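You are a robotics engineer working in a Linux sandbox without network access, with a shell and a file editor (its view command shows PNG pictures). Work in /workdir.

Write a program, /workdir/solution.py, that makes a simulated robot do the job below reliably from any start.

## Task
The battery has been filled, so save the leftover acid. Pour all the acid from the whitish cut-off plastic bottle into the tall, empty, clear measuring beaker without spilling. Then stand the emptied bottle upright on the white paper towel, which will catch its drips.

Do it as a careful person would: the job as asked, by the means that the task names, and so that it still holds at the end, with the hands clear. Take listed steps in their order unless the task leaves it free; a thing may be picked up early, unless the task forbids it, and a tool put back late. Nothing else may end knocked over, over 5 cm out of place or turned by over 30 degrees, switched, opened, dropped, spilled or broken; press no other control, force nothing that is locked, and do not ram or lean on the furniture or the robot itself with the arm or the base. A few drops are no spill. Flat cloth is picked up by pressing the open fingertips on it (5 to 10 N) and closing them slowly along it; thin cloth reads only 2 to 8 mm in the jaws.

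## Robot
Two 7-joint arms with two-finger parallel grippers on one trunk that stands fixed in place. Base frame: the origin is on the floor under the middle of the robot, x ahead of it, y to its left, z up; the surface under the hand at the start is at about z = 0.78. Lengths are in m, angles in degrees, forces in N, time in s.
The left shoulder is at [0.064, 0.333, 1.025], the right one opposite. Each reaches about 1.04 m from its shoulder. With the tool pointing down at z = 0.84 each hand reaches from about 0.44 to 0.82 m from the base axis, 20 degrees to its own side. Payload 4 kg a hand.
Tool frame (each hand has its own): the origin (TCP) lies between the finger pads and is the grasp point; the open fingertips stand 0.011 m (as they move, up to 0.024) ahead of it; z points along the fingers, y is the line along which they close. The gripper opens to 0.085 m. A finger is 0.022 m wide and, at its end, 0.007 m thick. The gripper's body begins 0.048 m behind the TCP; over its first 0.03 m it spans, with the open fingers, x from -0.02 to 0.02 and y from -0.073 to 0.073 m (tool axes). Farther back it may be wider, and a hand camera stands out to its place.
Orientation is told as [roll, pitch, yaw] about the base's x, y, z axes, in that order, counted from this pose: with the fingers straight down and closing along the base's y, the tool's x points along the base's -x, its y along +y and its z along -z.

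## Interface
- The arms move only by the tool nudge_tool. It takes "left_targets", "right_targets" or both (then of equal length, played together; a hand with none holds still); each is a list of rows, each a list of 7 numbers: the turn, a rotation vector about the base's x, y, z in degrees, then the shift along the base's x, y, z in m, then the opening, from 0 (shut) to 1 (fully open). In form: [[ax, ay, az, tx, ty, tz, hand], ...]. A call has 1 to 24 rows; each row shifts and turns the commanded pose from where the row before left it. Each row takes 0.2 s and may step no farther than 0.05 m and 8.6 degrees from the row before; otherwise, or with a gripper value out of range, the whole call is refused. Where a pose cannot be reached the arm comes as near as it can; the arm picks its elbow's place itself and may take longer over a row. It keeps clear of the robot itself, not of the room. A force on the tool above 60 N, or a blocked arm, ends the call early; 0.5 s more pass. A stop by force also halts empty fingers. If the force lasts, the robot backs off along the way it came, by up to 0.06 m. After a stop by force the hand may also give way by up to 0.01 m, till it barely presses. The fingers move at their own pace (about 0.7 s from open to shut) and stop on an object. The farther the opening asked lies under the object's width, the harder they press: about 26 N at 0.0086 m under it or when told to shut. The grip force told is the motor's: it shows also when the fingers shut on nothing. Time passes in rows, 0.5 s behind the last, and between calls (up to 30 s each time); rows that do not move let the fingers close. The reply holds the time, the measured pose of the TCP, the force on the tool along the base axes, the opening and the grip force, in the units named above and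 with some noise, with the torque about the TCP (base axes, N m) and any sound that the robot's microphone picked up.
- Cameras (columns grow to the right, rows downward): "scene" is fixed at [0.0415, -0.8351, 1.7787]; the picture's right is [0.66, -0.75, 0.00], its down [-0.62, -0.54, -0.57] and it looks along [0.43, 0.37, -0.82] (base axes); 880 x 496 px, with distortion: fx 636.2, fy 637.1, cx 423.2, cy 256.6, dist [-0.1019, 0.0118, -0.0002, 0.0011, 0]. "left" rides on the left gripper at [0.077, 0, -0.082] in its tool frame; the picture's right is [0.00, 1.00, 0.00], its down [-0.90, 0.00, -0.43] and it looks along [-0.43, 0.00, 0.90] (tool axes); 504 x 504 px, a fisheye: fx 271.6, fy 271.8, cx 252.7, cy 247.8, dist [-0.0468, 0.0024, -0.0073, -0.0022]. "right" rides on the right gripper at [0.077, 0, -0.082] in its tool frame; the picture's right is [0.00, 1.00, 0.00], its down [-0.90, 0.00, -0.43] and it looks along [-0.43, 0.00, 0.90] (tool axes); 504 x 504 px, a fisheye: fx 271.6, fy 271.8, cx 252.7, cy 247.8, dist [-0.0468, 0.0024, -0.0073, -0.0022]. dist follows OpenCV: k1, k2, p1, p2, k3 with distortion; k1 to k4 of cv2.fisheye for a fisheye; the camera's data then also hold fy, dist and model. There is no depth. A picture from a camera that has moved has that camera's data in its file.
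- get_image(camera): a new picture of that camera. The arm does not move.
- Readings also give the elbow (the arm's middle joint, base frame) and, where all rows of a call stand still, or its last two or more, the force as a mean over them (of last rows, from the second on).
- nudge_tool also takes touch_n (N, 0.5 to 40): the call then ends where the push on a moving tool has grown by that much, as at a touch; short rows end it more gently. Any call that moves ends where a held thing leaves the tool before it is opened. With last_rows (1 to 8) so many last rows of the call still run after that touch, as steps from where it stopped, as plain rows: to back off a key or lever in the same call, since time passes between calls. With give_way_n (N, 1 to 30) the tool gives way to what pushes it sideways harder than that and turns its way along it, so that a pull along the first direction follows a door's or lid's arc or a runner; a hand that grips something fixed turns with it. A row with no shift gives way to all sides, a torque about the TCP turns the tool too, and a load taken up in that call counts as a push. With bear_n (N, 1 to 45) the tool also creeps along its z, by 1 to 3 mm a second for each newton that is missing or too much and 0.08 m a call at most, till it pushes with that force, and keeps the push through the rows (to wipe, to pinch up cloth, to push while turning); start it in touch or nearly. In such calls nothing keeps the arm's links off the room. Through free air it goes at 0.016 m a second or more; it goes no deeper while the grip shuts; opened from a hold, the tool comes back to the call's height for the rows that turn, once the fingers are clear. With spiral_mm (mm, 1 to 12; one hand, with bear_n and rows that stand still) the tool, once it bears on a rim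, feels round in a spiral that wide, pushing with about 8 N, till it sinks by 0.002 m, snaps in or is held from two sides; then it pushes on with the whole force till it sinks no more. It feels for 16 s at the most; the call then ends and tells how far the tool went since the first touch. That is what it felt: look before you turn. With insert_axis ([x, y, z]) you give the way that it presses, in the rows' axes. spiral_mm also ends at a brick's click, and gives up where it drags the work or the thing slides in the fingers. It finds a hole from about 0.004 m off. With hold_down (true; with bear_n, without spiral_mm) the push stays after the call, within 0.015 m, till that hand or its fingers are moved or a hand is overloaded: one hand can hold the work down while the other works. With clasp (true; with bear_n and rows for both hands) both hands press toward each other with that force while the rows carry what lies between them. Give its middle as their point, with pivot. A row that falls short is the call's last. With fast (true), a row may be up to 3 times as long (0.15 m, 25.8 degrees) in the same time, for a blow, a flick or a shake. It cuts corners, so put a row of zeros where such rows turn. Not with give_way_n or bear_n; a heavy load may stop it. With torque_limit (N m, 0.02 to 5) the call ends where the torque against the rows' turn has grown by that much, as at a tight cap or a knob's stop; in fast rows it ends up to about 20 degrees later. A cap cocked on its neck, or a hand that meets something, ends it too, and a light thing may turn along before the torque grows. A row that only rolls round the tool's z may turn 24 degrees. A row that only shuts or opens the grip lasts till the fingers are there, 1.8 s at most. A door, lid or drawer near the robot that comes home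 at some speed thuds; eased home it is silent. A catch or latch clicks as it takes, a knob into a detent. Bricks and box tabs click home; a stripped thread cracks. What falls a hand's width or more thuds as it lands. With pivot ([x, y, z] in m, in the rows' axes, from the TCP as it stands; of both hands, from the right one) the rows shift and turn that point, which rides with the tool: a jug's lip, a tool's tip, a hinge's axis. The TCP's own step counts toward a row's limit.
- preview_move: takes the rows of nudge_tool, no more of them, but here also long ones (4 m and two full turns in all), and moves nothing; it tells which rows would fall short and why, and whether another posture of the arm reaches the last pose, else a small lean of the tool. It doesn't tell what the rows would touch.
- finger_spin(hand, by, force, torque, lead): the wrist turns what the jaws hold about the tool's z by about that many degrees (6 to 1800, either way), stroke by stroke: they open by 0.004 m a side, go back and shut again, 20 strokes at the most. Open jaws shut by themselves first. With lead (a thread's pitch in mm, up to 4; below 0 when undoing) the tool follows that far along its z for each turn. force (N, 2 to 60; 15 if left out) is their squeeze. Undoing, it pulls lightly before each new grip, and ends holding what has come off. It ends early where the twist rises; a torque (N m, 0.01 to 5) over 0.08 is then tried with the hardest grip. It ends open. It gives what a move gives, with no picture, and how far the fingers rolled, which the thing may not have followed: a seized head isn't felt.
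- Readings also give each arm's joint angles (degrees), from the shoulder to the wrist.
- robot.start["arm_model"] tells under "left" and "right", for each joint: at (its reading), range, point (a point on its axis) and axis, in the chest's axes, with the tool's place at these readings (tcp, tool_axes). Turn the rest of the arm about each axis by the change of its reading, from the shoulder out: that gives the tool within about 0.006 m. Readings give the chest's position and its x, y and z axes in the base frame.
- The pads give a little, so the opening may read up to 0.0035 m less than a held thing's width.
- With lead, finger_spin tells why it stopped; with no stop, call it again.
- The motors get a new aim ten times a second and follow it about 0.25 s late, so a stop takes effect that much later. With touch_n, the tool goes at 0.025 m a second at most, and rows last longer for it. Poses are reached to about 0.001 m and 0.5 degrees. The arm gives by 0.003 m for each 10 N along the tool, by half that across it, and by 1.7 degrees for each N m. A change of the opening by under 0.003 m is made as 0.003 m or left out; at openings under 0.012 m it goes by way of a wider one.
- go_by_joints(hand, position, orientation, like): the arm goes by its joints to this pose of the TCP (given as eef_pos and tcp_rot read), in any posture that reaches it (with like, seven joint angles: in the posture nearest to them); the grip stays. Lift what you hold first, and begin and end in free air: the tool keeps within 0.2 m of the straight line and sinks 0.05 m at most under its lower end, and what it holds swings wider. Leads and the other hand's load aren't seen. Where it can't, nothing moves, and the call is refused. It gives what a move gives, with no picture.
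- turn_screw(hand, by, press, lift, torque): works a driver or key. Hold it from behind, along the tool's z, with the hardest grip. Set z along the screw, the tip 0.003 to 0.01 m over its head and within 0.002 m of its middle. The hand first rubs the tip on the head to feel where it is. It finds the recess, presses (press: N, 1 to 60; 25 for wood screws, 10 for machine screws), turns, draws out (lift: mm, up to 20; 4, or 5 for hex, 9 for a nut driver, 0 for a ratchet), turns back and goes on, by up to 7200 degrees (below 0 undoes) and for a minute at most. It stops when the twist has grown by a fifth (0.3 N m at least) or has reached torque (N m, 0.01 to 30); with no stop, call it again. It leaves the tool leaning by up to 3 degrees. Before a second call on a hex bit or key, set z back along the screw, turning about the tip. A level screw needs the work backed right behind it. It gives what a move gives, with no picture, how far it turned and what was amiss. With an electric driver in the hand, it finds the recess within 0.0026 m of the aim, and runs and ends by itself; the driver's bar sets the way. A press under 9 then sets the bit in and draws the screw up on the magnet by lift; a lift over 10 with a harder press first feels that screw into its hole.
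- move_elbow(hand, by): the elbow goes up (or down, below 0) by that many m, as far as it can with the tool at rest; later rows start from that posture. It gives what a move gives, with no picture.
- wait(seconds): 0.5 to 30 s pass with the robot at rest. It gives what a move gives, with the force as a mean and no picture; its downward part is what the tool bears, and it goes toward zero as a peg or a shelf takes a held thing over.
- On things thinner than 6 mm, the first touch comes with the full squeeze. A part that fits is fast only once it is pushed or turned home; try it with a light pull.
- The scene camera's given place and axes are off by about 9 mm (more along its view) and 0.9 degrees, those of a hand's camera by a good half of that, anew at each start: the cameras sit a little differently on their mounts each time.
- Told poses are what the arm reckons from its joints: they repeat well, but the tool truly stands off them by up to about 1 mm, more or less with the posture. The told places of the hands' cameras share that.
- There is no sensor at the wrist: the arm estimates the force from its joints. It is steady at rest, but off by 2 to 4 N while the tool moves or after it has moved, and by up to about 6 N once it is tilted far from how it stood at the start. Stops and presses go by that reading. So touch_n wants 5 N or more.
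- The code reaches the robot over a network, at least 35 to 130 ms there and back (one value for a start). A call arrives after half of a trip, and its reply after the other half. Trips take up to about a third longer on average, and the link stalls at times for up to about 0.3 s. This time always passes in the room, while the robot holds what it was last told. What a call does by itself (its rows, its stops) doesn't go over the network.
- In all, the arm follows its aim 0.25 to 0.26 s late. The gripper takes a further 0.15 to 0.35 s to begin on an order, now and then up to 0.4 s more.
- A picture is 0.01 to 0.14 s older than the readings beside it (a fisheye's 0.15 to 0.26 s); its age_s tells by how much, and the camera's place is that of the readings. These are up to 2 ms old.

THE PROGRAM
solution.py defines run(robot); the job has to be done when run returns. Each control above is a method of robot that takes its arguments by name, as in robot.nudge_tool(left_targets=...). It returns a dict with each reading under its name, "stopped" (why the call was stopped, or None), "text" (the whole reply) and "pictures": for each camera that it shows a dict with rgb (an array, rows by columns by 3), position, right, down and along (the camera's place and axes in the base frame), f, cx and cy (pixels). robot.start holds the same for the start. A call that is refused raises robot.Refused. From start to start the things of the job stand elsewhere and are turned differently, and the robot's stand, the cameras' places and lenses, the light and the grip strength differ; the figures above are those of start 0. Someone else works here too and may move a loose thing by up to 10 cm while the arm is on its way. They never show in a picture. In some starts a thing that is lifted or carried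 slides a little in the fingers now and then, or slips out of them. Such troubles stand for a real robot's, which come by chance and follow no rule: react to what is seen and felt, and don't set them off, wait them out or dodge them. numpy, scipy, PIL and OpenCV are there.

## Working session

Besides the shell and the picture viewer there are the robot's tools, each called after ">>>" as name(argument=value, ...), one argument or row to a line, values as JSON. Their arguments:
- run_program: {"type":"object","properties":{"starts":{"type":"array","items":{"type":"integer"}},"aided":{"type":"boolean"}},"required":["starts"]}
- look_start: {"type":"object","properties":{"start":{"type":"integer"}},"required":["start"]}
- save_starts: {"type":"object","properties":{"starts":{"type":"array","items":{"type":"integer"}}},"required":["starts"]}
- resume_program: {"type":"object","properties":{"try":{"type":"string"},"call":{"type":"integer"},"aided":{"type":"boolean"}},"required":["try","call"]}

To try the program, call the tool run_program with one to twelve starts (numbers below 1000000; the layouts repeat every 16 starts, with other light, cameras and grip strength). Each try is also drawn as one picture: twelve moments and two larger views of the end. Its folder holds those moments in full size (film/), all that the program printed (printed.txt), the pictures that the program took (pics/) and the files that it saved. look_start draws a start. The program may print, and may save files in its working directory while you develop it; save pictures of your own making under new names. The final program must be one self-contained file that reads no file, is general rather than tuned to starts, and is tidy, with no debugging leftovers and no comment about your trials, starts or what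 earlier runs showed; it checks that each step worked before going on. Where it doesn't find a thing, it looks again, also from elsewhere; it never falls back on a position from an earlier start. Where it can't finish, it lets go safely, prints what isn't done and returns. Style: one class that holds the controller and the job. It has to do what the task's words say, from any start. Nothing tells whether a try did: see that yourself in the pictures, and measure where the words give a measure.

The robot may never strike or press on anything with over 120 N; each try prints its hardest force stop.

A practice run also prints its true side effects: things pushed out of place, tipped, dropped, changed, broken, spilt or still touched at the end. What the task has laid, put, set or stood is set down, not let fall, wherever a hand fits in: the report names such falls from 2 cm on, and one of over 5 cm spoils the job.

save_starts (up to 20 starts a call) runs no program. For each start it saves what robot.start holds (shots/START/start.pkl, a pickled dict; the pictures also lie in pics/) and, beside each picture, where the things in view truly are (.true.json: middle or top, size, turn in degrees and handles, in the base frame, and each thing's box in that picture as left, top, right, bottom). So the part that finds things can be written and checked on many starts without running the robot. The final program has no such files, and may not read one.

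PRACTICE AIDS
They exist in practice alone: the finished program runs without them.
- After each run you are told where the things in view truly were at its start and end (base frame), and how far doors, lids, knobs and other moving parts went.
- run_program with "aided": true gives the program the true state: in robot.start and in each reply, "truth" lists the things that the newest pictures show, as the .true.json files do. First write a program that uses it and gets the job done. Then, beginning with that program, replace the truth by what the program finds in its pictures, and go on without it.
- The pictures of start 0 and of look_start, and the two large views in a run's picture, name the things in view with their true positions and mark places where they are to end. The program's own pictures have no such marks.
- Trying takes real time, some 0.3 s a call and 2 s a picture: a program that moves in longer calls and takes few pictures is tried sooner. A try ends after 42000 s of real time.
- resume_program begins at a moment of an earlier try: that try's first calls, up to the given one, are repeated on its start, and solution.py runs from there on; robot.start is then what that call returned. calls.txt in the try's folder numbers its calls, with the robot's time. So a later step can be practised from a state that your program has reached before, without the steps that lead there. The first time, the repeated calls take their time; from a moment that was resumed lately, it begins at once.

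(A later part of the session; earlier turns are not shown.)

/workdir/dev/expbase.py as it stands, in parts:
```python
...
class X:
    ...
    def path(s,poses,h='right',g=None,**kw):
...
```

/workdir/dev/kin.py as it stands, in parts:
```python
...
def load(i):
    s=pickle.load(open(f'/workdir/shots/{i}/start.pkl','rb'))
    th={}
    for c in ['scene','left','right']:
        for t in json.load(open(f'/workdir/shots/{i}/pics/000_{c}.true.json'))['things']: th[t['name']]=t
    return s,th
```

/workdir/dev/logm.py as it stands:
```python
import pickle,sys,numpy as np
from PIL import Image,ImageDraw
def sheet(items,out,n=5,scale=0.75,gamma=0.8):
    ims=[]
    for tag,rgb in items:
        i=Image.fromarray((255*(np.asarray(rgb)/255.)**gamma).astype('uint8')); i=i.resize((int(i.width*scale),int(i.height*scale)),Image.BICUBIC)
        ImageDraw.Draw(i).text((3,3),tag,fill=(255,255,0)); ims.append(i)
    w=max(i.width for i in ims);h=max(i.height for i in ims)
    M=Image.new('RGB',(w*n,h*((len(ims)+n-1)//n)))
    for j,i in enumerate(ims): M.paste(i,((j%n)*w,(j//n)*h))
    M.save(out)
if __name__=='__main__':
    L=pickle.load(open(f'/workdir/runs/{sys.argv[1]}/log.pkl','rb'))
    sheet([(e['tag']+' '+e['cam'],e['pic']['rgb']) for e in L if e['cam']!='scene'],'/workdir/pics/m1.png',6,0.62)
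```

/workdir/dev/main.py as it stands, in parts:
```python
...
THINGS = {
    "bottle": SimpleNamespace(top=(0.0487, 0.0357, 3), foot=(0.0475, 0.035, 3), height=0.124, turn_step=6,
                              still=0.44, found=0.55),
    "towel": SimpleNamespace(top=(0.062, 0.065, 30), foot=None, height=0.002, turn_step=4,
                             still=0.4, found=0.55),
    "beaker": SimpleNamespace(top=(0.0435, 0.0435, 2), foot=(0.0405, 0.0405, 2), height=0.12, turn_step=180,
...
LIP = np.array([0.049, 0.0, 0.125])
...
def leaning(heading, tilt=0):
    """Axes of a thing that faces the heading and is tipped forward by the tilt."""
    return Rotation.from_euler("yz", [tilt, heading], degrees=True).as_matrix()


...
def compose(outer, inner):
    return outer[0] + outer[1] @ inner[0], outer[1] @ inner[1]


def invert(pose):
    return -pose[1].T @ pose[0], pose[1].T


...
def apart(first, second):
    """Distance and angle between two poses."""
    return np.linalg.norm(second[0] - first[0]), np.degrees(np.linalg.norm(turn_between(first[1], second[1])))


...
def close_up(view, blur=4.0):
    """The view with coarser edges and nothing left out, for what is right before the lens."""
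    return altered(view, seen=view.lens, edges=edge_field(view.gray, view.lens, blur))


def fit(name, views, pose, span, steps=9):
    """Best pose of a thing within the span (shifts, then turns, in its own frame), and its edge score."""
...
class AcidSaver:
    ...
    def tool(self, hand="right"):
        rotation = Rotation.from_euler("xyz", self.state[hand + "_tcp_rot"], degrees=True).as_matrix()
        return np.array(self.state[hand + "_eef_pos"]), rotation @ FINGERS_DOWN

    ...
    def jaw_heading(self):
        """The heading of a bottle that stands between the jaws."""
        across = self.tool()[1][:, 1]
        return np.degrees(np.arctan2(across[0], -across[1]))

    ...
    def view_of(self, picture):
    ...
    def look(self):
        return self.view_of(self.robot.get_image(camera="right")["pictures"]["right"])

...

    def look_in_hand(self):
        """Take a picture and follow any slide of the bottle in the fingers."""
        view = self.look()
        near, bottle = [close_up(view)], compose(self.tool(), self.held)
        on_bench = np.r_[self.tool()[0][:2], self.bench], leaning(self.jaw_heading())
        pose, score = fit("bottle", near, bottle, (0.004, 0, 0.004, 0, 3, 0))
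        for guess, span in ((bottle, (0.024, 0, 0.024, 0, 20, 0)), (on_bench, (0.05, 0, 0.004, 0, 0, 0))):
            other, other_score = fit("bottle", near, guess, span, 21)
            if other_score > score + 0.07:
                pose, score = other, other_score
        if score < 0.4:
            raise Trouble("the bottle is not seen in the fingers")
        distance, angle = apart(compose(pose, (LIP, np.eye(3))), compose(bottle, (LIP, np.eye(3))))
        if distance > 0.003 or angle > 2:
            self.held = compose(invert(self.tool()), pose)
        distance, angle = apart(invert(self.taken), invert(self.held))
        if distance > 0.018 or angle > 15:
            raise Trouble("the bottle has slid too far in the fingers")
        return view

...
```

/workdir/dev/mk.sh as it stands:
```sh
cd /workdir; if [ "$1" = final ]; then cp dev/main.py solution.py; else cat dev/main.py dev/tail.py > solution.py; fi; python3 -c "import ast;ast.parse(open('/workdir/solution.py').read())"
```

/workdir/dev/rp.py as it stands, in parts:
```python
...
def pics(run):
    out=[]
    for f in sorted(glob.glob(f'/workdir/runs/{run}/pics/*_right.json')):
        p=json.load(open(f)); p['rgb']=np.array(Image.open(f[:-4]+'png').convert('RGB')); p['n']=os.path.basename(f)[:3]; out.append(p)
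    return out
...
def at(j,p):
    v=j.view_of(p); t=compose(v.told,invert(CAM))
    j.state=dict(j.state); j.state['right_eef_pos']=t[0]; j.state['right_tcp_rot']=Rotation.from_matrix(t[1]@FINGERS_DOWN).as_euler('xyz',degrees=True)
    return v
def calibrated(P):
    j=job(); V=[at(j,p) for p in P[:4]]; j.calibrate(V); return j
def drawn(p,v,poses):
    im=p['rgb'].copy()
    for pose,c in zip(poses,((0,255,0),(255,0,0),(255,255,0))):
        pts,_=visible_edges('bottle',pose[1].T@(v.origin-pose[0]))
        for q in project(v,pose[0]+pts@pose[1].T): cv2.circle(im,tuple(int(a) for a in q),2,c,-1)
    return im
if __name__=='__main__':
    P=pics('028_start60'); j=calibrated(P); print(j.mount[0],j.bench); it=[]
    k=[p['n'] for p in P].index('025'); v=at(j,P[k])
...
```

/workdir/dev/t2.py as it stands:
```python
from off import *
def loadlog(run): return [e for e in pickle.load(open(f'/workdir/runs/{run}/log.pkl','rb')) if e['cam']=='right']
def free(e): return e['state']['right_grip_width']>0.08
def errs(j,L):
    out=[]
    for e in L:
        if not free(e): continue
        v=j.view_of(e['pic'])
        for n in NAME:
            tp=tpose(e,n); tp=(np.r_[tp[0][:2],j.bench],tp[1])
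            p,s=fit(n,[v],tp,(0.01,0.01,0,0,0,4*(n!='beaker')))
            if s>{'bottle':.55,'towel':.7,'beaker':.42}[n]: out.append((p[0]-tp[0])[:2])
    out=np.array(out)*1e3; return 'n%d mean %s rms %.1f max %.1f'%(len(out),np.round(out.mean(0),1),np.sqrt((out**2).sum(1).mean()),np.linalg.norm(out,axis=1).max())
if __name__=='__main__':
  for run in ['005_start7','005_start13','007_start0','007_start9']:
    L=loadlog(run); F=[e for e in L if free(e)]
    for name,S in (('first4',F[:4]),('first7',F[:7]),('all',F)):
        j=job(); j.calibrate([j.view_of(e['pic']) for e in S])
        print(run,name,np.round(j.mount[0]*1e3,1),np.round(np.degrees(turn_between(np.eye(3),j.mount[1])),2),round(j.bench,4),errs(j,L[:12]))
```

View /workdir/pics/m1.png

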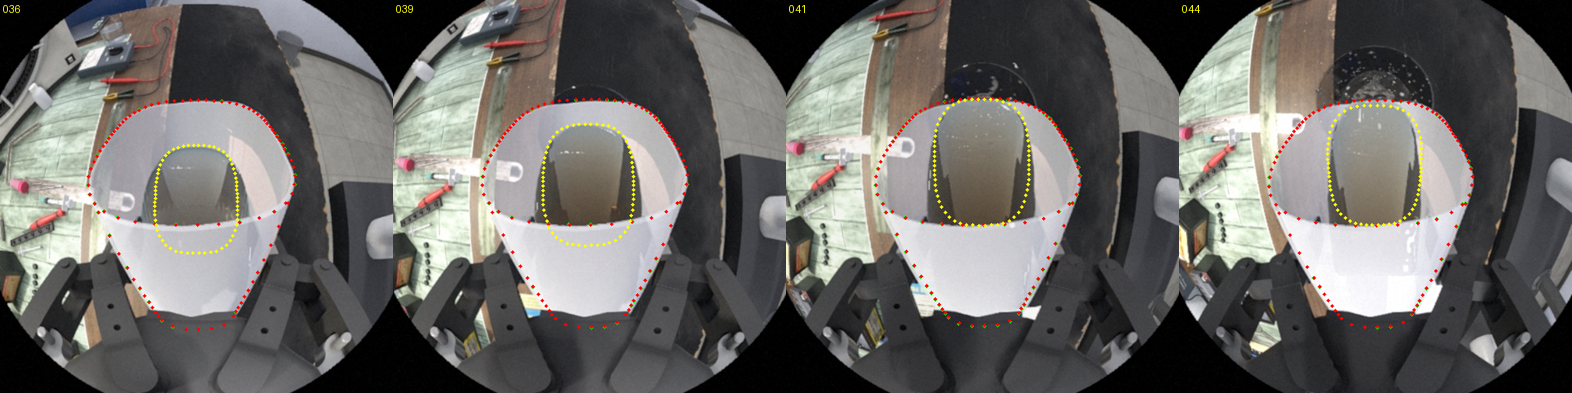

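```bash
cd /workdir/dev; python3 - <<'EOF'
s=open('main.py').read()
old='''        on_bench = np.r_[self.tool()[0][:2], self.bench], leaning(self.jaw_heading())
        pose, score = fit("bottle", near, bottle, (0.004, 0, 0.004, 0, 3, 0))
        for guess, span in ((bottle, (0.024, 0, 0.024, 0, 20, 0)), (on_bench, (0.05, 0, 0.004, 0, 0, 0))):
'''
new='''        slides = [(bottle, (0.024, 0, 0.024, 0, 20, 0))]
        if self.tool()[0][2] < self.bench + THINGS["bottle"].height:  # it may stand on the bench and yet be held
            on_bench = np.r_[self.tool()[0][:2], self.bench], leaning(self.jaw_heading())
            slides.append((on_bench, (0.05, 0, 0.004, 0, 0, 0)))
        pose, score = fit("bottle", near, bottle, (0.004, 0, 0.004, 0, 3, 0))
        for guess, span in slides:
'''
assert old in s; s=s.replace(old,new)
open('main.py','w').write(s)
EOF
cat > t23.py <<'EOF'
from rp import *
import multiprocessing as mp
cv2.setNumThreads(1)
def one(r):
    L=loadlog(r); res=[]
    for i,e in enumerate(L):
        if e['held'] is None: continue
        j=job(); j.mount=e['mount']; j.bench=e['bench']; j.state=e['state']; j.held=e['held']; v=j.view_of(e['pic'])
        near,bottle=[close_up(v)],compose(j.tool(),j.held); ob=np.r_[j.tool()[0][:2],j.bench],leaning(j.jaw_heading())
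        F=[fit('bottle',near,bottle,(0.004,0,0.004,0,3,0)),fit('bottle',near,bottle,(0.024,0,0.024,0,20,0),21),fit('bottle',near,ob,(0.05,0,0.004,0,0,0),21)]
        mid=lambda p:compose(p,(LIP/2,np.eye(3)))
        res.append((r,i,e['tag'],j.tool()[0][2]-j.bench,np.degrees(np.arccos(bottle[1][2,2])),[(s,)+apart(mid(q),mid(F[0][0])) for q,s in F],[f[0] for f in F]))
    return res
if __name__=='__main__':
    R=sorted(os.path.basename(d) for d in glob.glob('/workdir/runs/02[3567]_*') if os.path.exists(d+'/log.pkl')); A=[]
    with mp.Pool(2) as P:
        for res in P.imap(one,R): A+=res
    pickle.dump(A,open('inhand.pkl','wb')); print(len(R),len(A))
EOF
time OMP_NUM_THREADS=1 timeout 570 python3 t23.py
```

```text
36 846/workdir/dev/t23.py:12: RuntimeWarning: invalid value encountered in arccos
  res.append((r,i,e['tag'],j.tool()[0][2]-j.bench,np.degrees(np.arccos(bottle[1][2,2])),[(s,)+apart(mid(q),mid(F[0][0])) for q,s in F],[f[0] for f in F]))
/workdir/dev/t23.py:12: RuntimeWarning: invalid value encountered in arccos
  res.append((r,i,e['tag'],j.tool()[0][2]-j.bench,np.degrees(np.arccos(bottle[1][2,2])),[(s,)+apart(mid(q),mid(F[0][0])) for q,s in F],[f[0] for f in F]))

real	1m32.905s
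user	2m49.339s
sys	0m12.897s
```

```bash
cd /workdir/dev; cat > t24.py <<'EOF'
from rp import *
A=pickle.load(open('inhand.pkl','rb')); it=[]
tr=np.array([a[5][0][0] for a in A]); print('tracked pct',np.round(np.percentile(tr,(0,1,2,5,10,50)),2))
hi=[a[5][2][0]-a[5][0][0] for a in A if a[3]>=0.124]; print('on-bench guess when high: top margins',np.round(sorted(hi)[-6:],2))
for r,i,tag,z,tilt,S,F in A:
    big=[k for k in (1,2) if (S[k][1]>0.006 or S[k][2]>4) and S[k][0]>S[0][0]-0.03 and (k==1 or z<0.124)]
    if big or S[0][0]<0.45:
        print(r,tag,'z%.3f t%.0f'%(z,tilt),'%.2f'%S[0][0],['%d: %.2f %.0fmm %.0fdeg'%(k,S[k][0],S[k][1]*1e3,S[k][2]) for k in big])
        e=loadlog(r)[i]; j=job(); j.mount=e['mount']; it.append((r+' '+tag,drawn(e['pic'],j.view_of(e['pic']),[F[0]]+[F[k] for k in big])))
print(len(it)); sheet(it[:30],'/workdir/pics/m1.png',6,0.54,0.9)
EOF
python3 t24.py
```

```text
tracked pct [0.06 0.44 0.51 0.54 0.56 0.68]
on-bench guess when high: top margins [-0.03  0.05  0.28  0.34  0.41  0.45]
023_start32 pick_up8 z0.083 t0 0.28 ['1: 0.80 15mm 2deg', '2: 0.80 15mm 1deg']
023_start33 keep_in18 z0.079 t0 0.32 ['1: 0.66 18mm 1deg']
023_start33 keep_in21 z0.059 t0 0.67 ['1: 0.67 20mm 17deg']
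023_start37 aim9 z0.148 t26 0.30 ['1: 0.91 17mm 13deg']
023_start37 keep_in32 z0.079 t0 0.27 ['1: 0.85 30mm 3deg', '2: 0.85 30mm 3deg']
025_start48 aim9 z0.142 t26 0.06 ['1: 0.31 28mm 7deg']
025_start48 pick_up22 z0.077 tnan 0.26 ['1: 0.78 13mm 3deg', '2: 0.76 13mm 5deg']
025_start49 aim12 z0.146 t26 0.27 ['1: 0.86 27mm 6deg']
025_start50 aim14 z0.147 t26 0.42 ['1: 0.86 8mm 4deg']
026_start49 keep_in40 z0.077 t0 0.46 ['1: 0.48 21mm 12deg']
026_start49 keep_in41 z0.077 t0 0.47 ['1: 0.48 19mm 13deg']
026_start49 keep_in42 z0.077 t0 0.50 ['1: 0.51 19mm 10deg']
026_start49 keep_in46 z0.078 t0 0.47 ['1: 0.50 19mm 11deg']
026_start49 keep_in47 z0.077 t0 0.47 ['1: 0.48 19mm 13deg']
027_start32 pick_up9 z0.082 t0 0.28 ['1: 0.81 17mm 3deg', '2: 0.78 17mm 4deg']
027_start32 aim19 z0.150 t26 0.60 ['1: 0.82 4mm 11deg']
16
```

View /workdir/pics/m1.png

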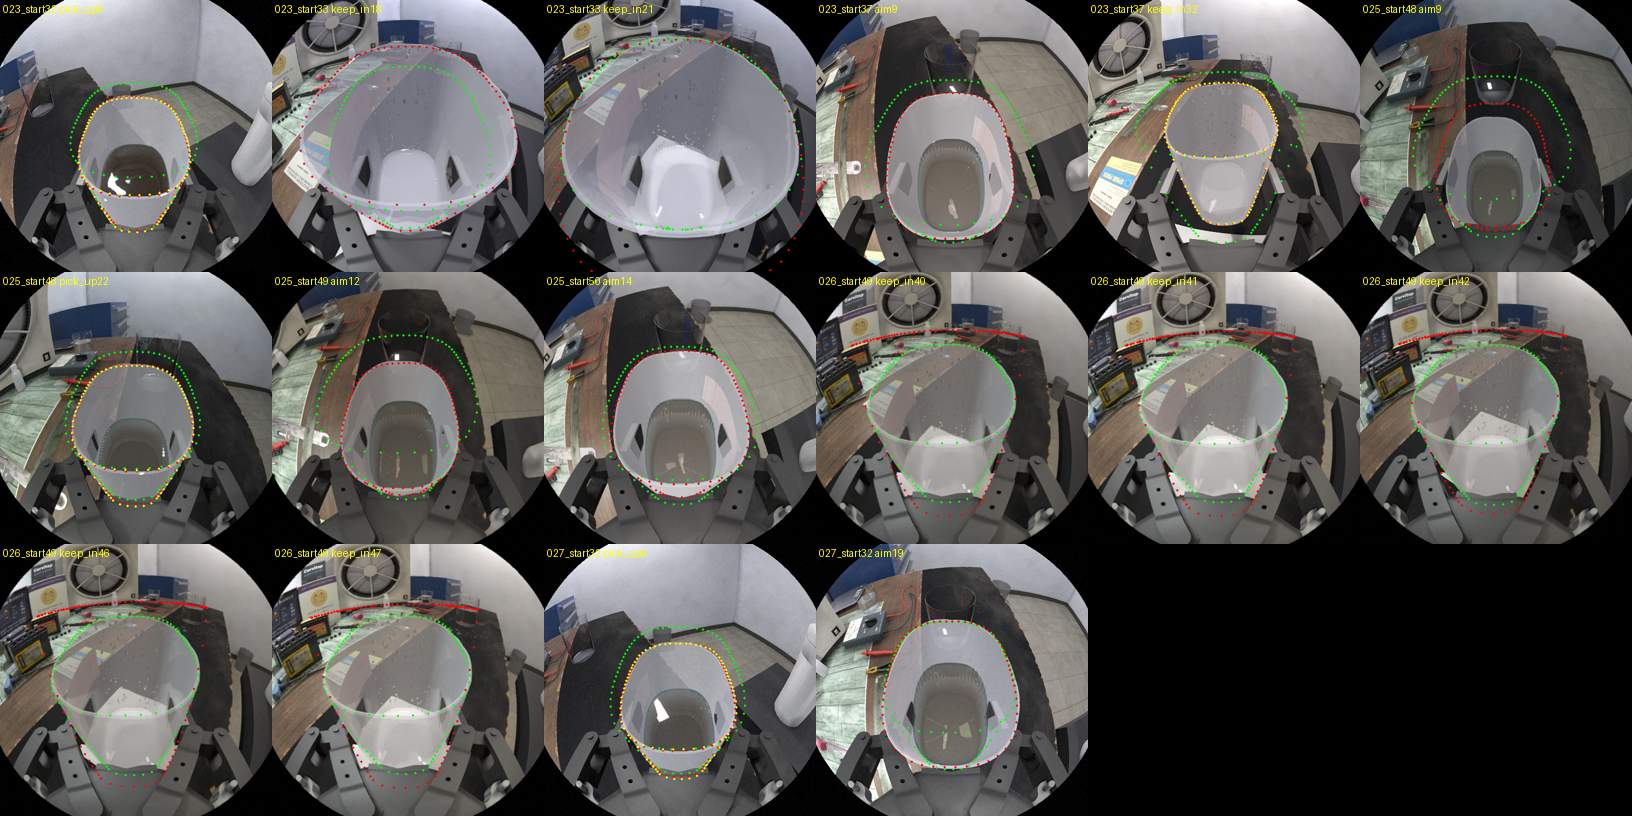

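```bash
cd /workdir/dev; cat > t25.py <<'EOF'
from rp import *
import multiprocessing as mp
cv2.setNumThreads(1)
SPAN=(0.04,0,0.02,0,15,0)
def hang(j):
    p=j.tool()[0]; return np.r_[p[:2],max(j.bench,p[2]-0.11)],leaning(j.jaw_heading())
def test(j,v,r,i,tag):
    near,bottle=[close_up(v)],compose(j.tool(),j.held)
    F=[fit('bottle',near,bottle,(0.004,0,0.004,0,3,0)),fit('bottle',near,bottle,(0.024,0,0.024,0,20,0),21),fit('bottle',near,hang(j),SPAN,21)]
    mid=lambda p:compose(p,(LIP/2,np.eye(3)))
    return (r,i,tag,j.tool()[0][2]-j.bench,np.degrees(np.arccos(min(1,bottle[1][2,2]))),[(s,)+apart(mid(q),mid(F[0][0])) for q,s in F],[f[0] for f in F],compose(invert(F[2][0]),j.tool())[0])
def one(r):
    L=loadlog(r); res=[]
    for i,e in enumerate(L):
        if e['held'] is None: continue
        j=job(); j.mount=e['mount']; j.bench=e['bench']; j.state=e['state']; j.held=e['held']; res.append(test(j,j.view_of(e['pic']),r,i,e['tag']))
    return res
if __name__=='__main__':
    P=pics('028_start60'); j=calibrated(P); k=[p['n'] for p in P].index('025'); v=at(j,P[k])
    j.held=compose(invert(j.tool()),(np.array([0.343,-0.316,j.bench]),leaning(j.jaw_heading())))
    for p in P[k:k+8]: print(p['n'],['%.2f'%s[0] for s in test(j,at(j,p),0,0,0)[5]],end='; ')
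    R=sorted(os.path.basename(d) for d in glob.glob('/workdir/runs/02[3567]_*') if os.path.exists(d+'/log.pkl')); A=[]
    with mp.Pool(2) as Q:
        for res in Q.imap(one,R): A+=res
    print(); it=[]
    far=[a for a in A if a[5][2][1]>0.006 or a[5][2][2]>4]
    print('margins of far hanging fits',np.round(sorted(a[5][2][0]-a[5][0][0] for a in far)[-20:],2))
    for r,i,tag,z,tilt,S,F,tcp in far:
        if S[2][0]>S[0][0]-0.03:
            print(r,tag,'z%.3f t%.0f'%(z,tilt),['%.2f %.0fmm %.0fdeg'%(s[0],s[1]*1e3,s[2]) for s in S],'tcp in bottle',np.round(tcp,3),'tilt %.0f'%np.degrees(np.arccos(min(1,F[2][1][2,2]))))
            e=loadlog(r)[i]; j=job(); j.mount=e['mount']; it.append((r+' '+tag,drawn(e['pic'],j.view_of(e['pic']),F)))
    sheet(it[:18],'/workdir/pics/m1.png',6,0.54,0.9)
EOF
OMP_NUM_THREADS=1 timeout 570 python3 t25.py
```

```text
025 ['0.74', '0.74', '0.74']; 027 ['0.74', '0.74', '0.74']; 031 ['0.72', '0.72', '0.50']; 034 ['0.69', '0.69', '0.46']; 036 ['0.73', '0.73', '0.49']; 039 ['0.69', '0.69', '0.61']; 041 ['0.60', '0.61', '0.59']; 044 ['0.56', '0.56', '0.50']; 
margins of far hanging fits [-0.04 -0.04 -0.04 -0.04 -0.02 -0.01 -0.01 -0.   -0.    0.    0.03  0.09  0.34  0.52  0.53  0.53  0.58  0.59  0.61  0.72]
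023_start32 pick_up8 z0.083 t0 ['0.28 0mm 0deg', '0.80 15mm 2deg', '0.80 15mm 2deg'] tcp in bottle [-0.017 -0.     0.088] tilt 1
023_start33 keep_in18 z0.079 t0 ['0.32 0mm 0deg', '0.66 18mm 1deg', '0.35 35mm 2deg'] tcp in bottle [-0.021  0.     0.103] tilt 6
023_start33 keep_in21 z0.059 t0 ['0.67 0mm 0deg', '0.67 20mm 17deg', '0.67 17mm 14deg'] tcp in bottle [0.002 0.    0.046] tilt 13
023_start33 keep_in22 z0.061 t0 ['0.67 0mm 0deg', '0.67 0mm 0deg', '0.67 20mm 17deg'] tcp in bottle [0.004 0.    0.046] tilt 17
023_start37 aim9 z0.148 t26 ['0.30 0mm 0deg', '0.91 17mm 13deg', '0.91 17mm 13deg'] tcp in bottle [-0.012  0.     0.091] tilt 10
023_start37 keep_in32 z0.079 t0 ['0.27 0mm 0deg', '0.85 30mm 3deg', '0.86 30mm 3deg'] tcp in bottle [-0.037  0.     0.079] tilt 0
025_start44 keep_in16 z0.180 t59 ['0.59 0mm 0deg', '0.59 0mm 0deg', '0.58 38mm 70deg'] tcp in bottle [-0.024  0.     0.097] tilt 12
025_start48 aim9 z0.142 t26 ['0.06 0mm 0deg', '0.31 28mm 7deg', '0.78 46mm 12deg'] tcp in bottle [-0.007  0.     0.113] tilt 13
025_start48 pick_up22 z0.077 t0 ['0.26 0mm 0deg', '0.78 13mm 3deg', '0.78 13mm 3deg'] tcp in bottle [-0.013  0.     0.08 ] tilt 1
025_start49 aim12 z0.146 t26 ['0.27 0mm 0deg', '0.86 27mm 6deg', '0.85 27mm 6deg'] tcp in bottle [-0.012 -0.     0.089] tilt 15
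025_start50 aim14 z0.147 t26 ['0.42 0mm 0deg', '0.86 8mm 4deg', '0.77 11mm 12deg'] tcp in bottle [-0.013  0.     0.084] tilt 9
026_start44 keep_in15 z0.180 t59 ['0.60 0mm 0deg', '0.60 0mm 0deg', '0.58 38mm 69deg'] tcp in bottle [-0.025  0.     0.097] tilt 12
026_start52 keep_in16 z0.175 t59 ['0.61 0mm 0deg', '0.61 0mm 0deg', '0.60 43mm 75deg'] tcp in bottle [-0.028  0.     0.096] tilt 16
026_start52 keep_in19 z0.192 t96 ['0.55 0mm 0deg', '0.55 0mm 0deg', '0.54 45mm 77deg'] tcp in bottle [-0.028  0.     0.098] tilt 18
027_start32 pick_up9 z0.082 t0 ['0.28 0mm 0deg', '0.81 17mm 3deg', '0.80 17mm 3deg'] tcp in bottle [-0.013  0.     0.089] tilt 1
027_start32 aim19 z0.150 t26 ['0.60 0mm 0deg', '0.82 4mm 11deg', '0.69 42mm 39deg'] tcp in bottle [-0.002  0.     0.137] tilt 17
```

View /workdir/pics/m1.png

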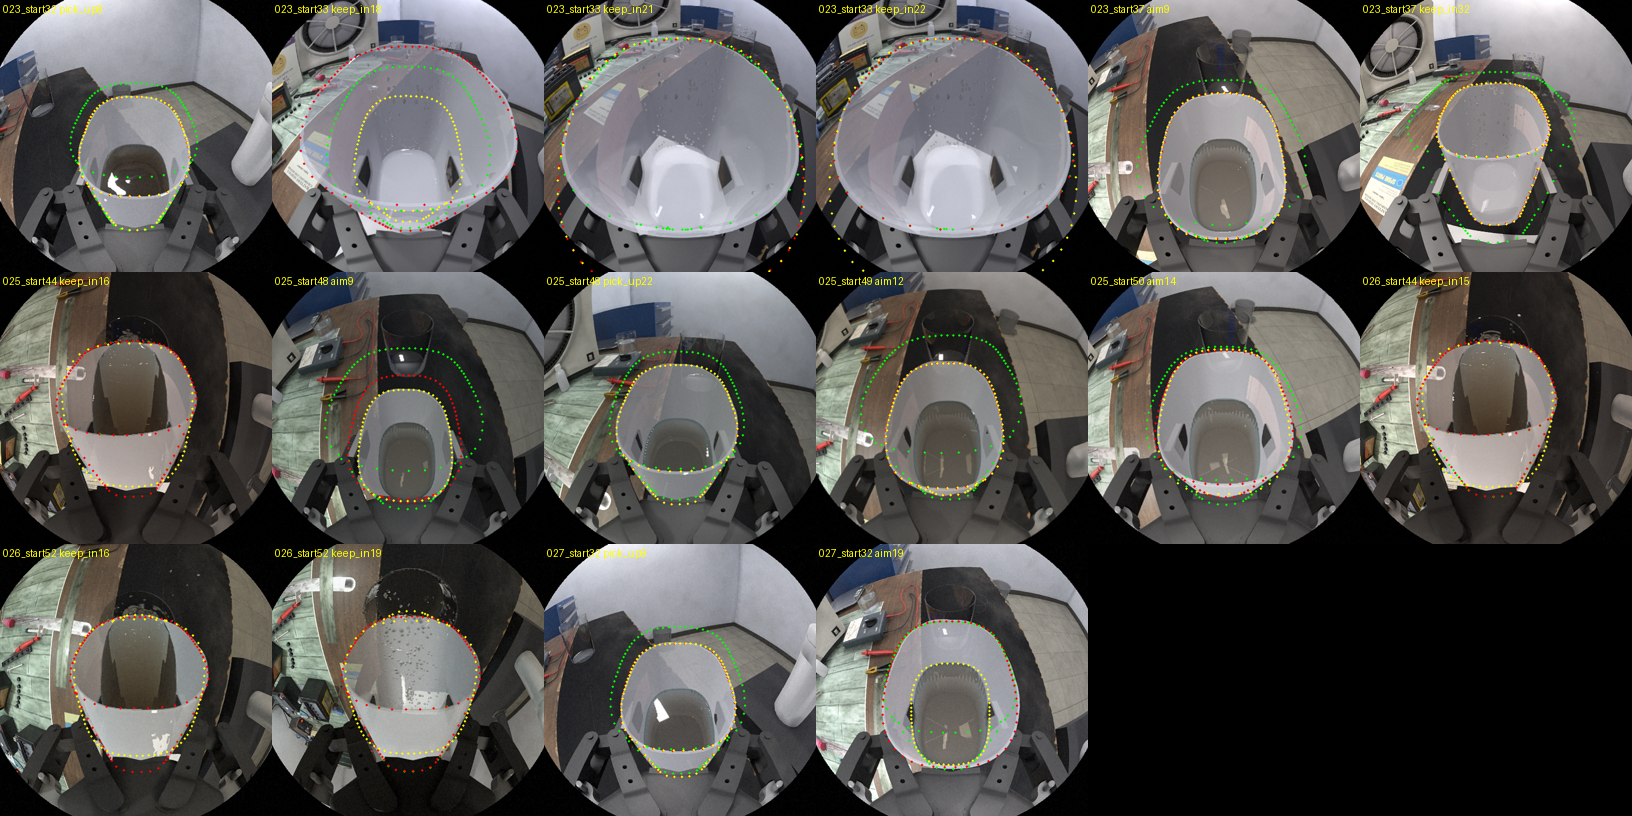

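```bash
cd /workdir/dev; python3 - <<'EOF'
s=open('main.py').read()
a=s.index('    def look_in_hand(self):'); b=s.index('        if score < 0.4:\n')
s=s[:a]+'''    def look_in_hand(self):
        """Take a picture and follow any slide of the bottle in the fingers.

        The farther a pose is from the last one, the greater the lead that it needs: the acid's surface and the
        bottle's silhouette can pass for a rim.
        """
        view = self.look()
        near, bottle, grip = [close_up(view)], compose(self.tool(), self.held), self.tool()[0]
        hanging = np.r_[grip[:2], max(self.bench, grip[2] - 0.11)], leaning(self.jaw_heading())
        pose, score = fit("bottle", near, bottle, (0.004, 0, 0.004, 0, 3, 0))
        for guess, span, lead in ((bottle, (0.024, 0, 0.024, 0, 20, 0), 0.12),
                                  (hanging, (0.04, 0, 0.02, 0, 15, 0), 0.25)):
            other, other_score = fit("bottle", near, guess, span, 21)
            if other_score > score + lead:
                pose, score = other, other_score
'''+s[b:]
open('main.py','w').write(s)
EOF
cp main.py main_v8.py; sh mk.sh final; awk 'length>120' main.py; sed -n '/def look_in_hand/,/def keep_in/p' main.py
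python3 - <<'EOF'
import sys; sys.path.insert(0,'/workdir/dev')
from rp import *
P=pics('028_start60'); j=calibrated(P); k=[p['n'] for p in P].index('025'); v=at(j,P[k])
j.held=j.taken=compose(invert(j.tool()),(np.array([0.343,-0.316,j.bench]),leaning(j.jaw_heading())))
for p in P[k:k+8]:
    v=at(j,p); j.look=lambda:v; j.look_in_hand(); print(p['n'],'%.0fmm %.0fdeg'%tuple(np.multiply(apart(invert(j.taken),invert(j.held)),(1e3,1))),end='; ')
EOF
```

```text
    def look_in_hand(self):
        """Take a picture and follow any slide of the bottle in the fingers.

        The farther a pose is from the last one, the greater the lead that it needs: the acid's surface and the
        bottle's silhouette can pass for a rim.
        """
        view = self.look()
        near, bottle, grip = [close_up(view)], compose(self.tool(), self.held), self.tool()[0]
        hanging = np.r_[grip[:2], max(self.bench, grip[2] - 0.11)], leaning(self.jaw_heading())
        pose, score = fit("bottle", near, bottle, (0.004, 0, 0.004, 0, 3, 0))
        for guess, span, lead in ((bottle, (0.024, 0, 0.024, 0, 20, 0), 0.12),
                                  (hanging, (0.04, 0, 0.02, 0, 15, 0), 0.25)):
            other, other_score = fit("bottle", near, guess, span, 21)
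            if other_score > score + lead:
                pose, score = other, other_score
        if score < 0.4:
            raise Trouble("the bottle is not seen in the fingers")
        distance, angle = apart(compose(pose, (LIP, np.eye(3))), compose(bottle, (LIP, np.eye(3))))
        if distance > 0.003 or angle > 2:
            self.held = compose(invert(self.tool()), pose)
        distance, angle = apart(invert(self.taken), invert(self.held))
        if distance > 0.018 or angle > 15:
            raise Trouble("the bottle has slid too far in the fingers")
        return view

    def keep_in(self, bottle):
025 6mm 1deg; 027 6mm 1deg; 031 6mm 1deg; 034 6mm 1deg; 036 6mm 1deg; 039 6mm 1deg; 041 6mm 1deg; 044 6mm 1deg; 
```

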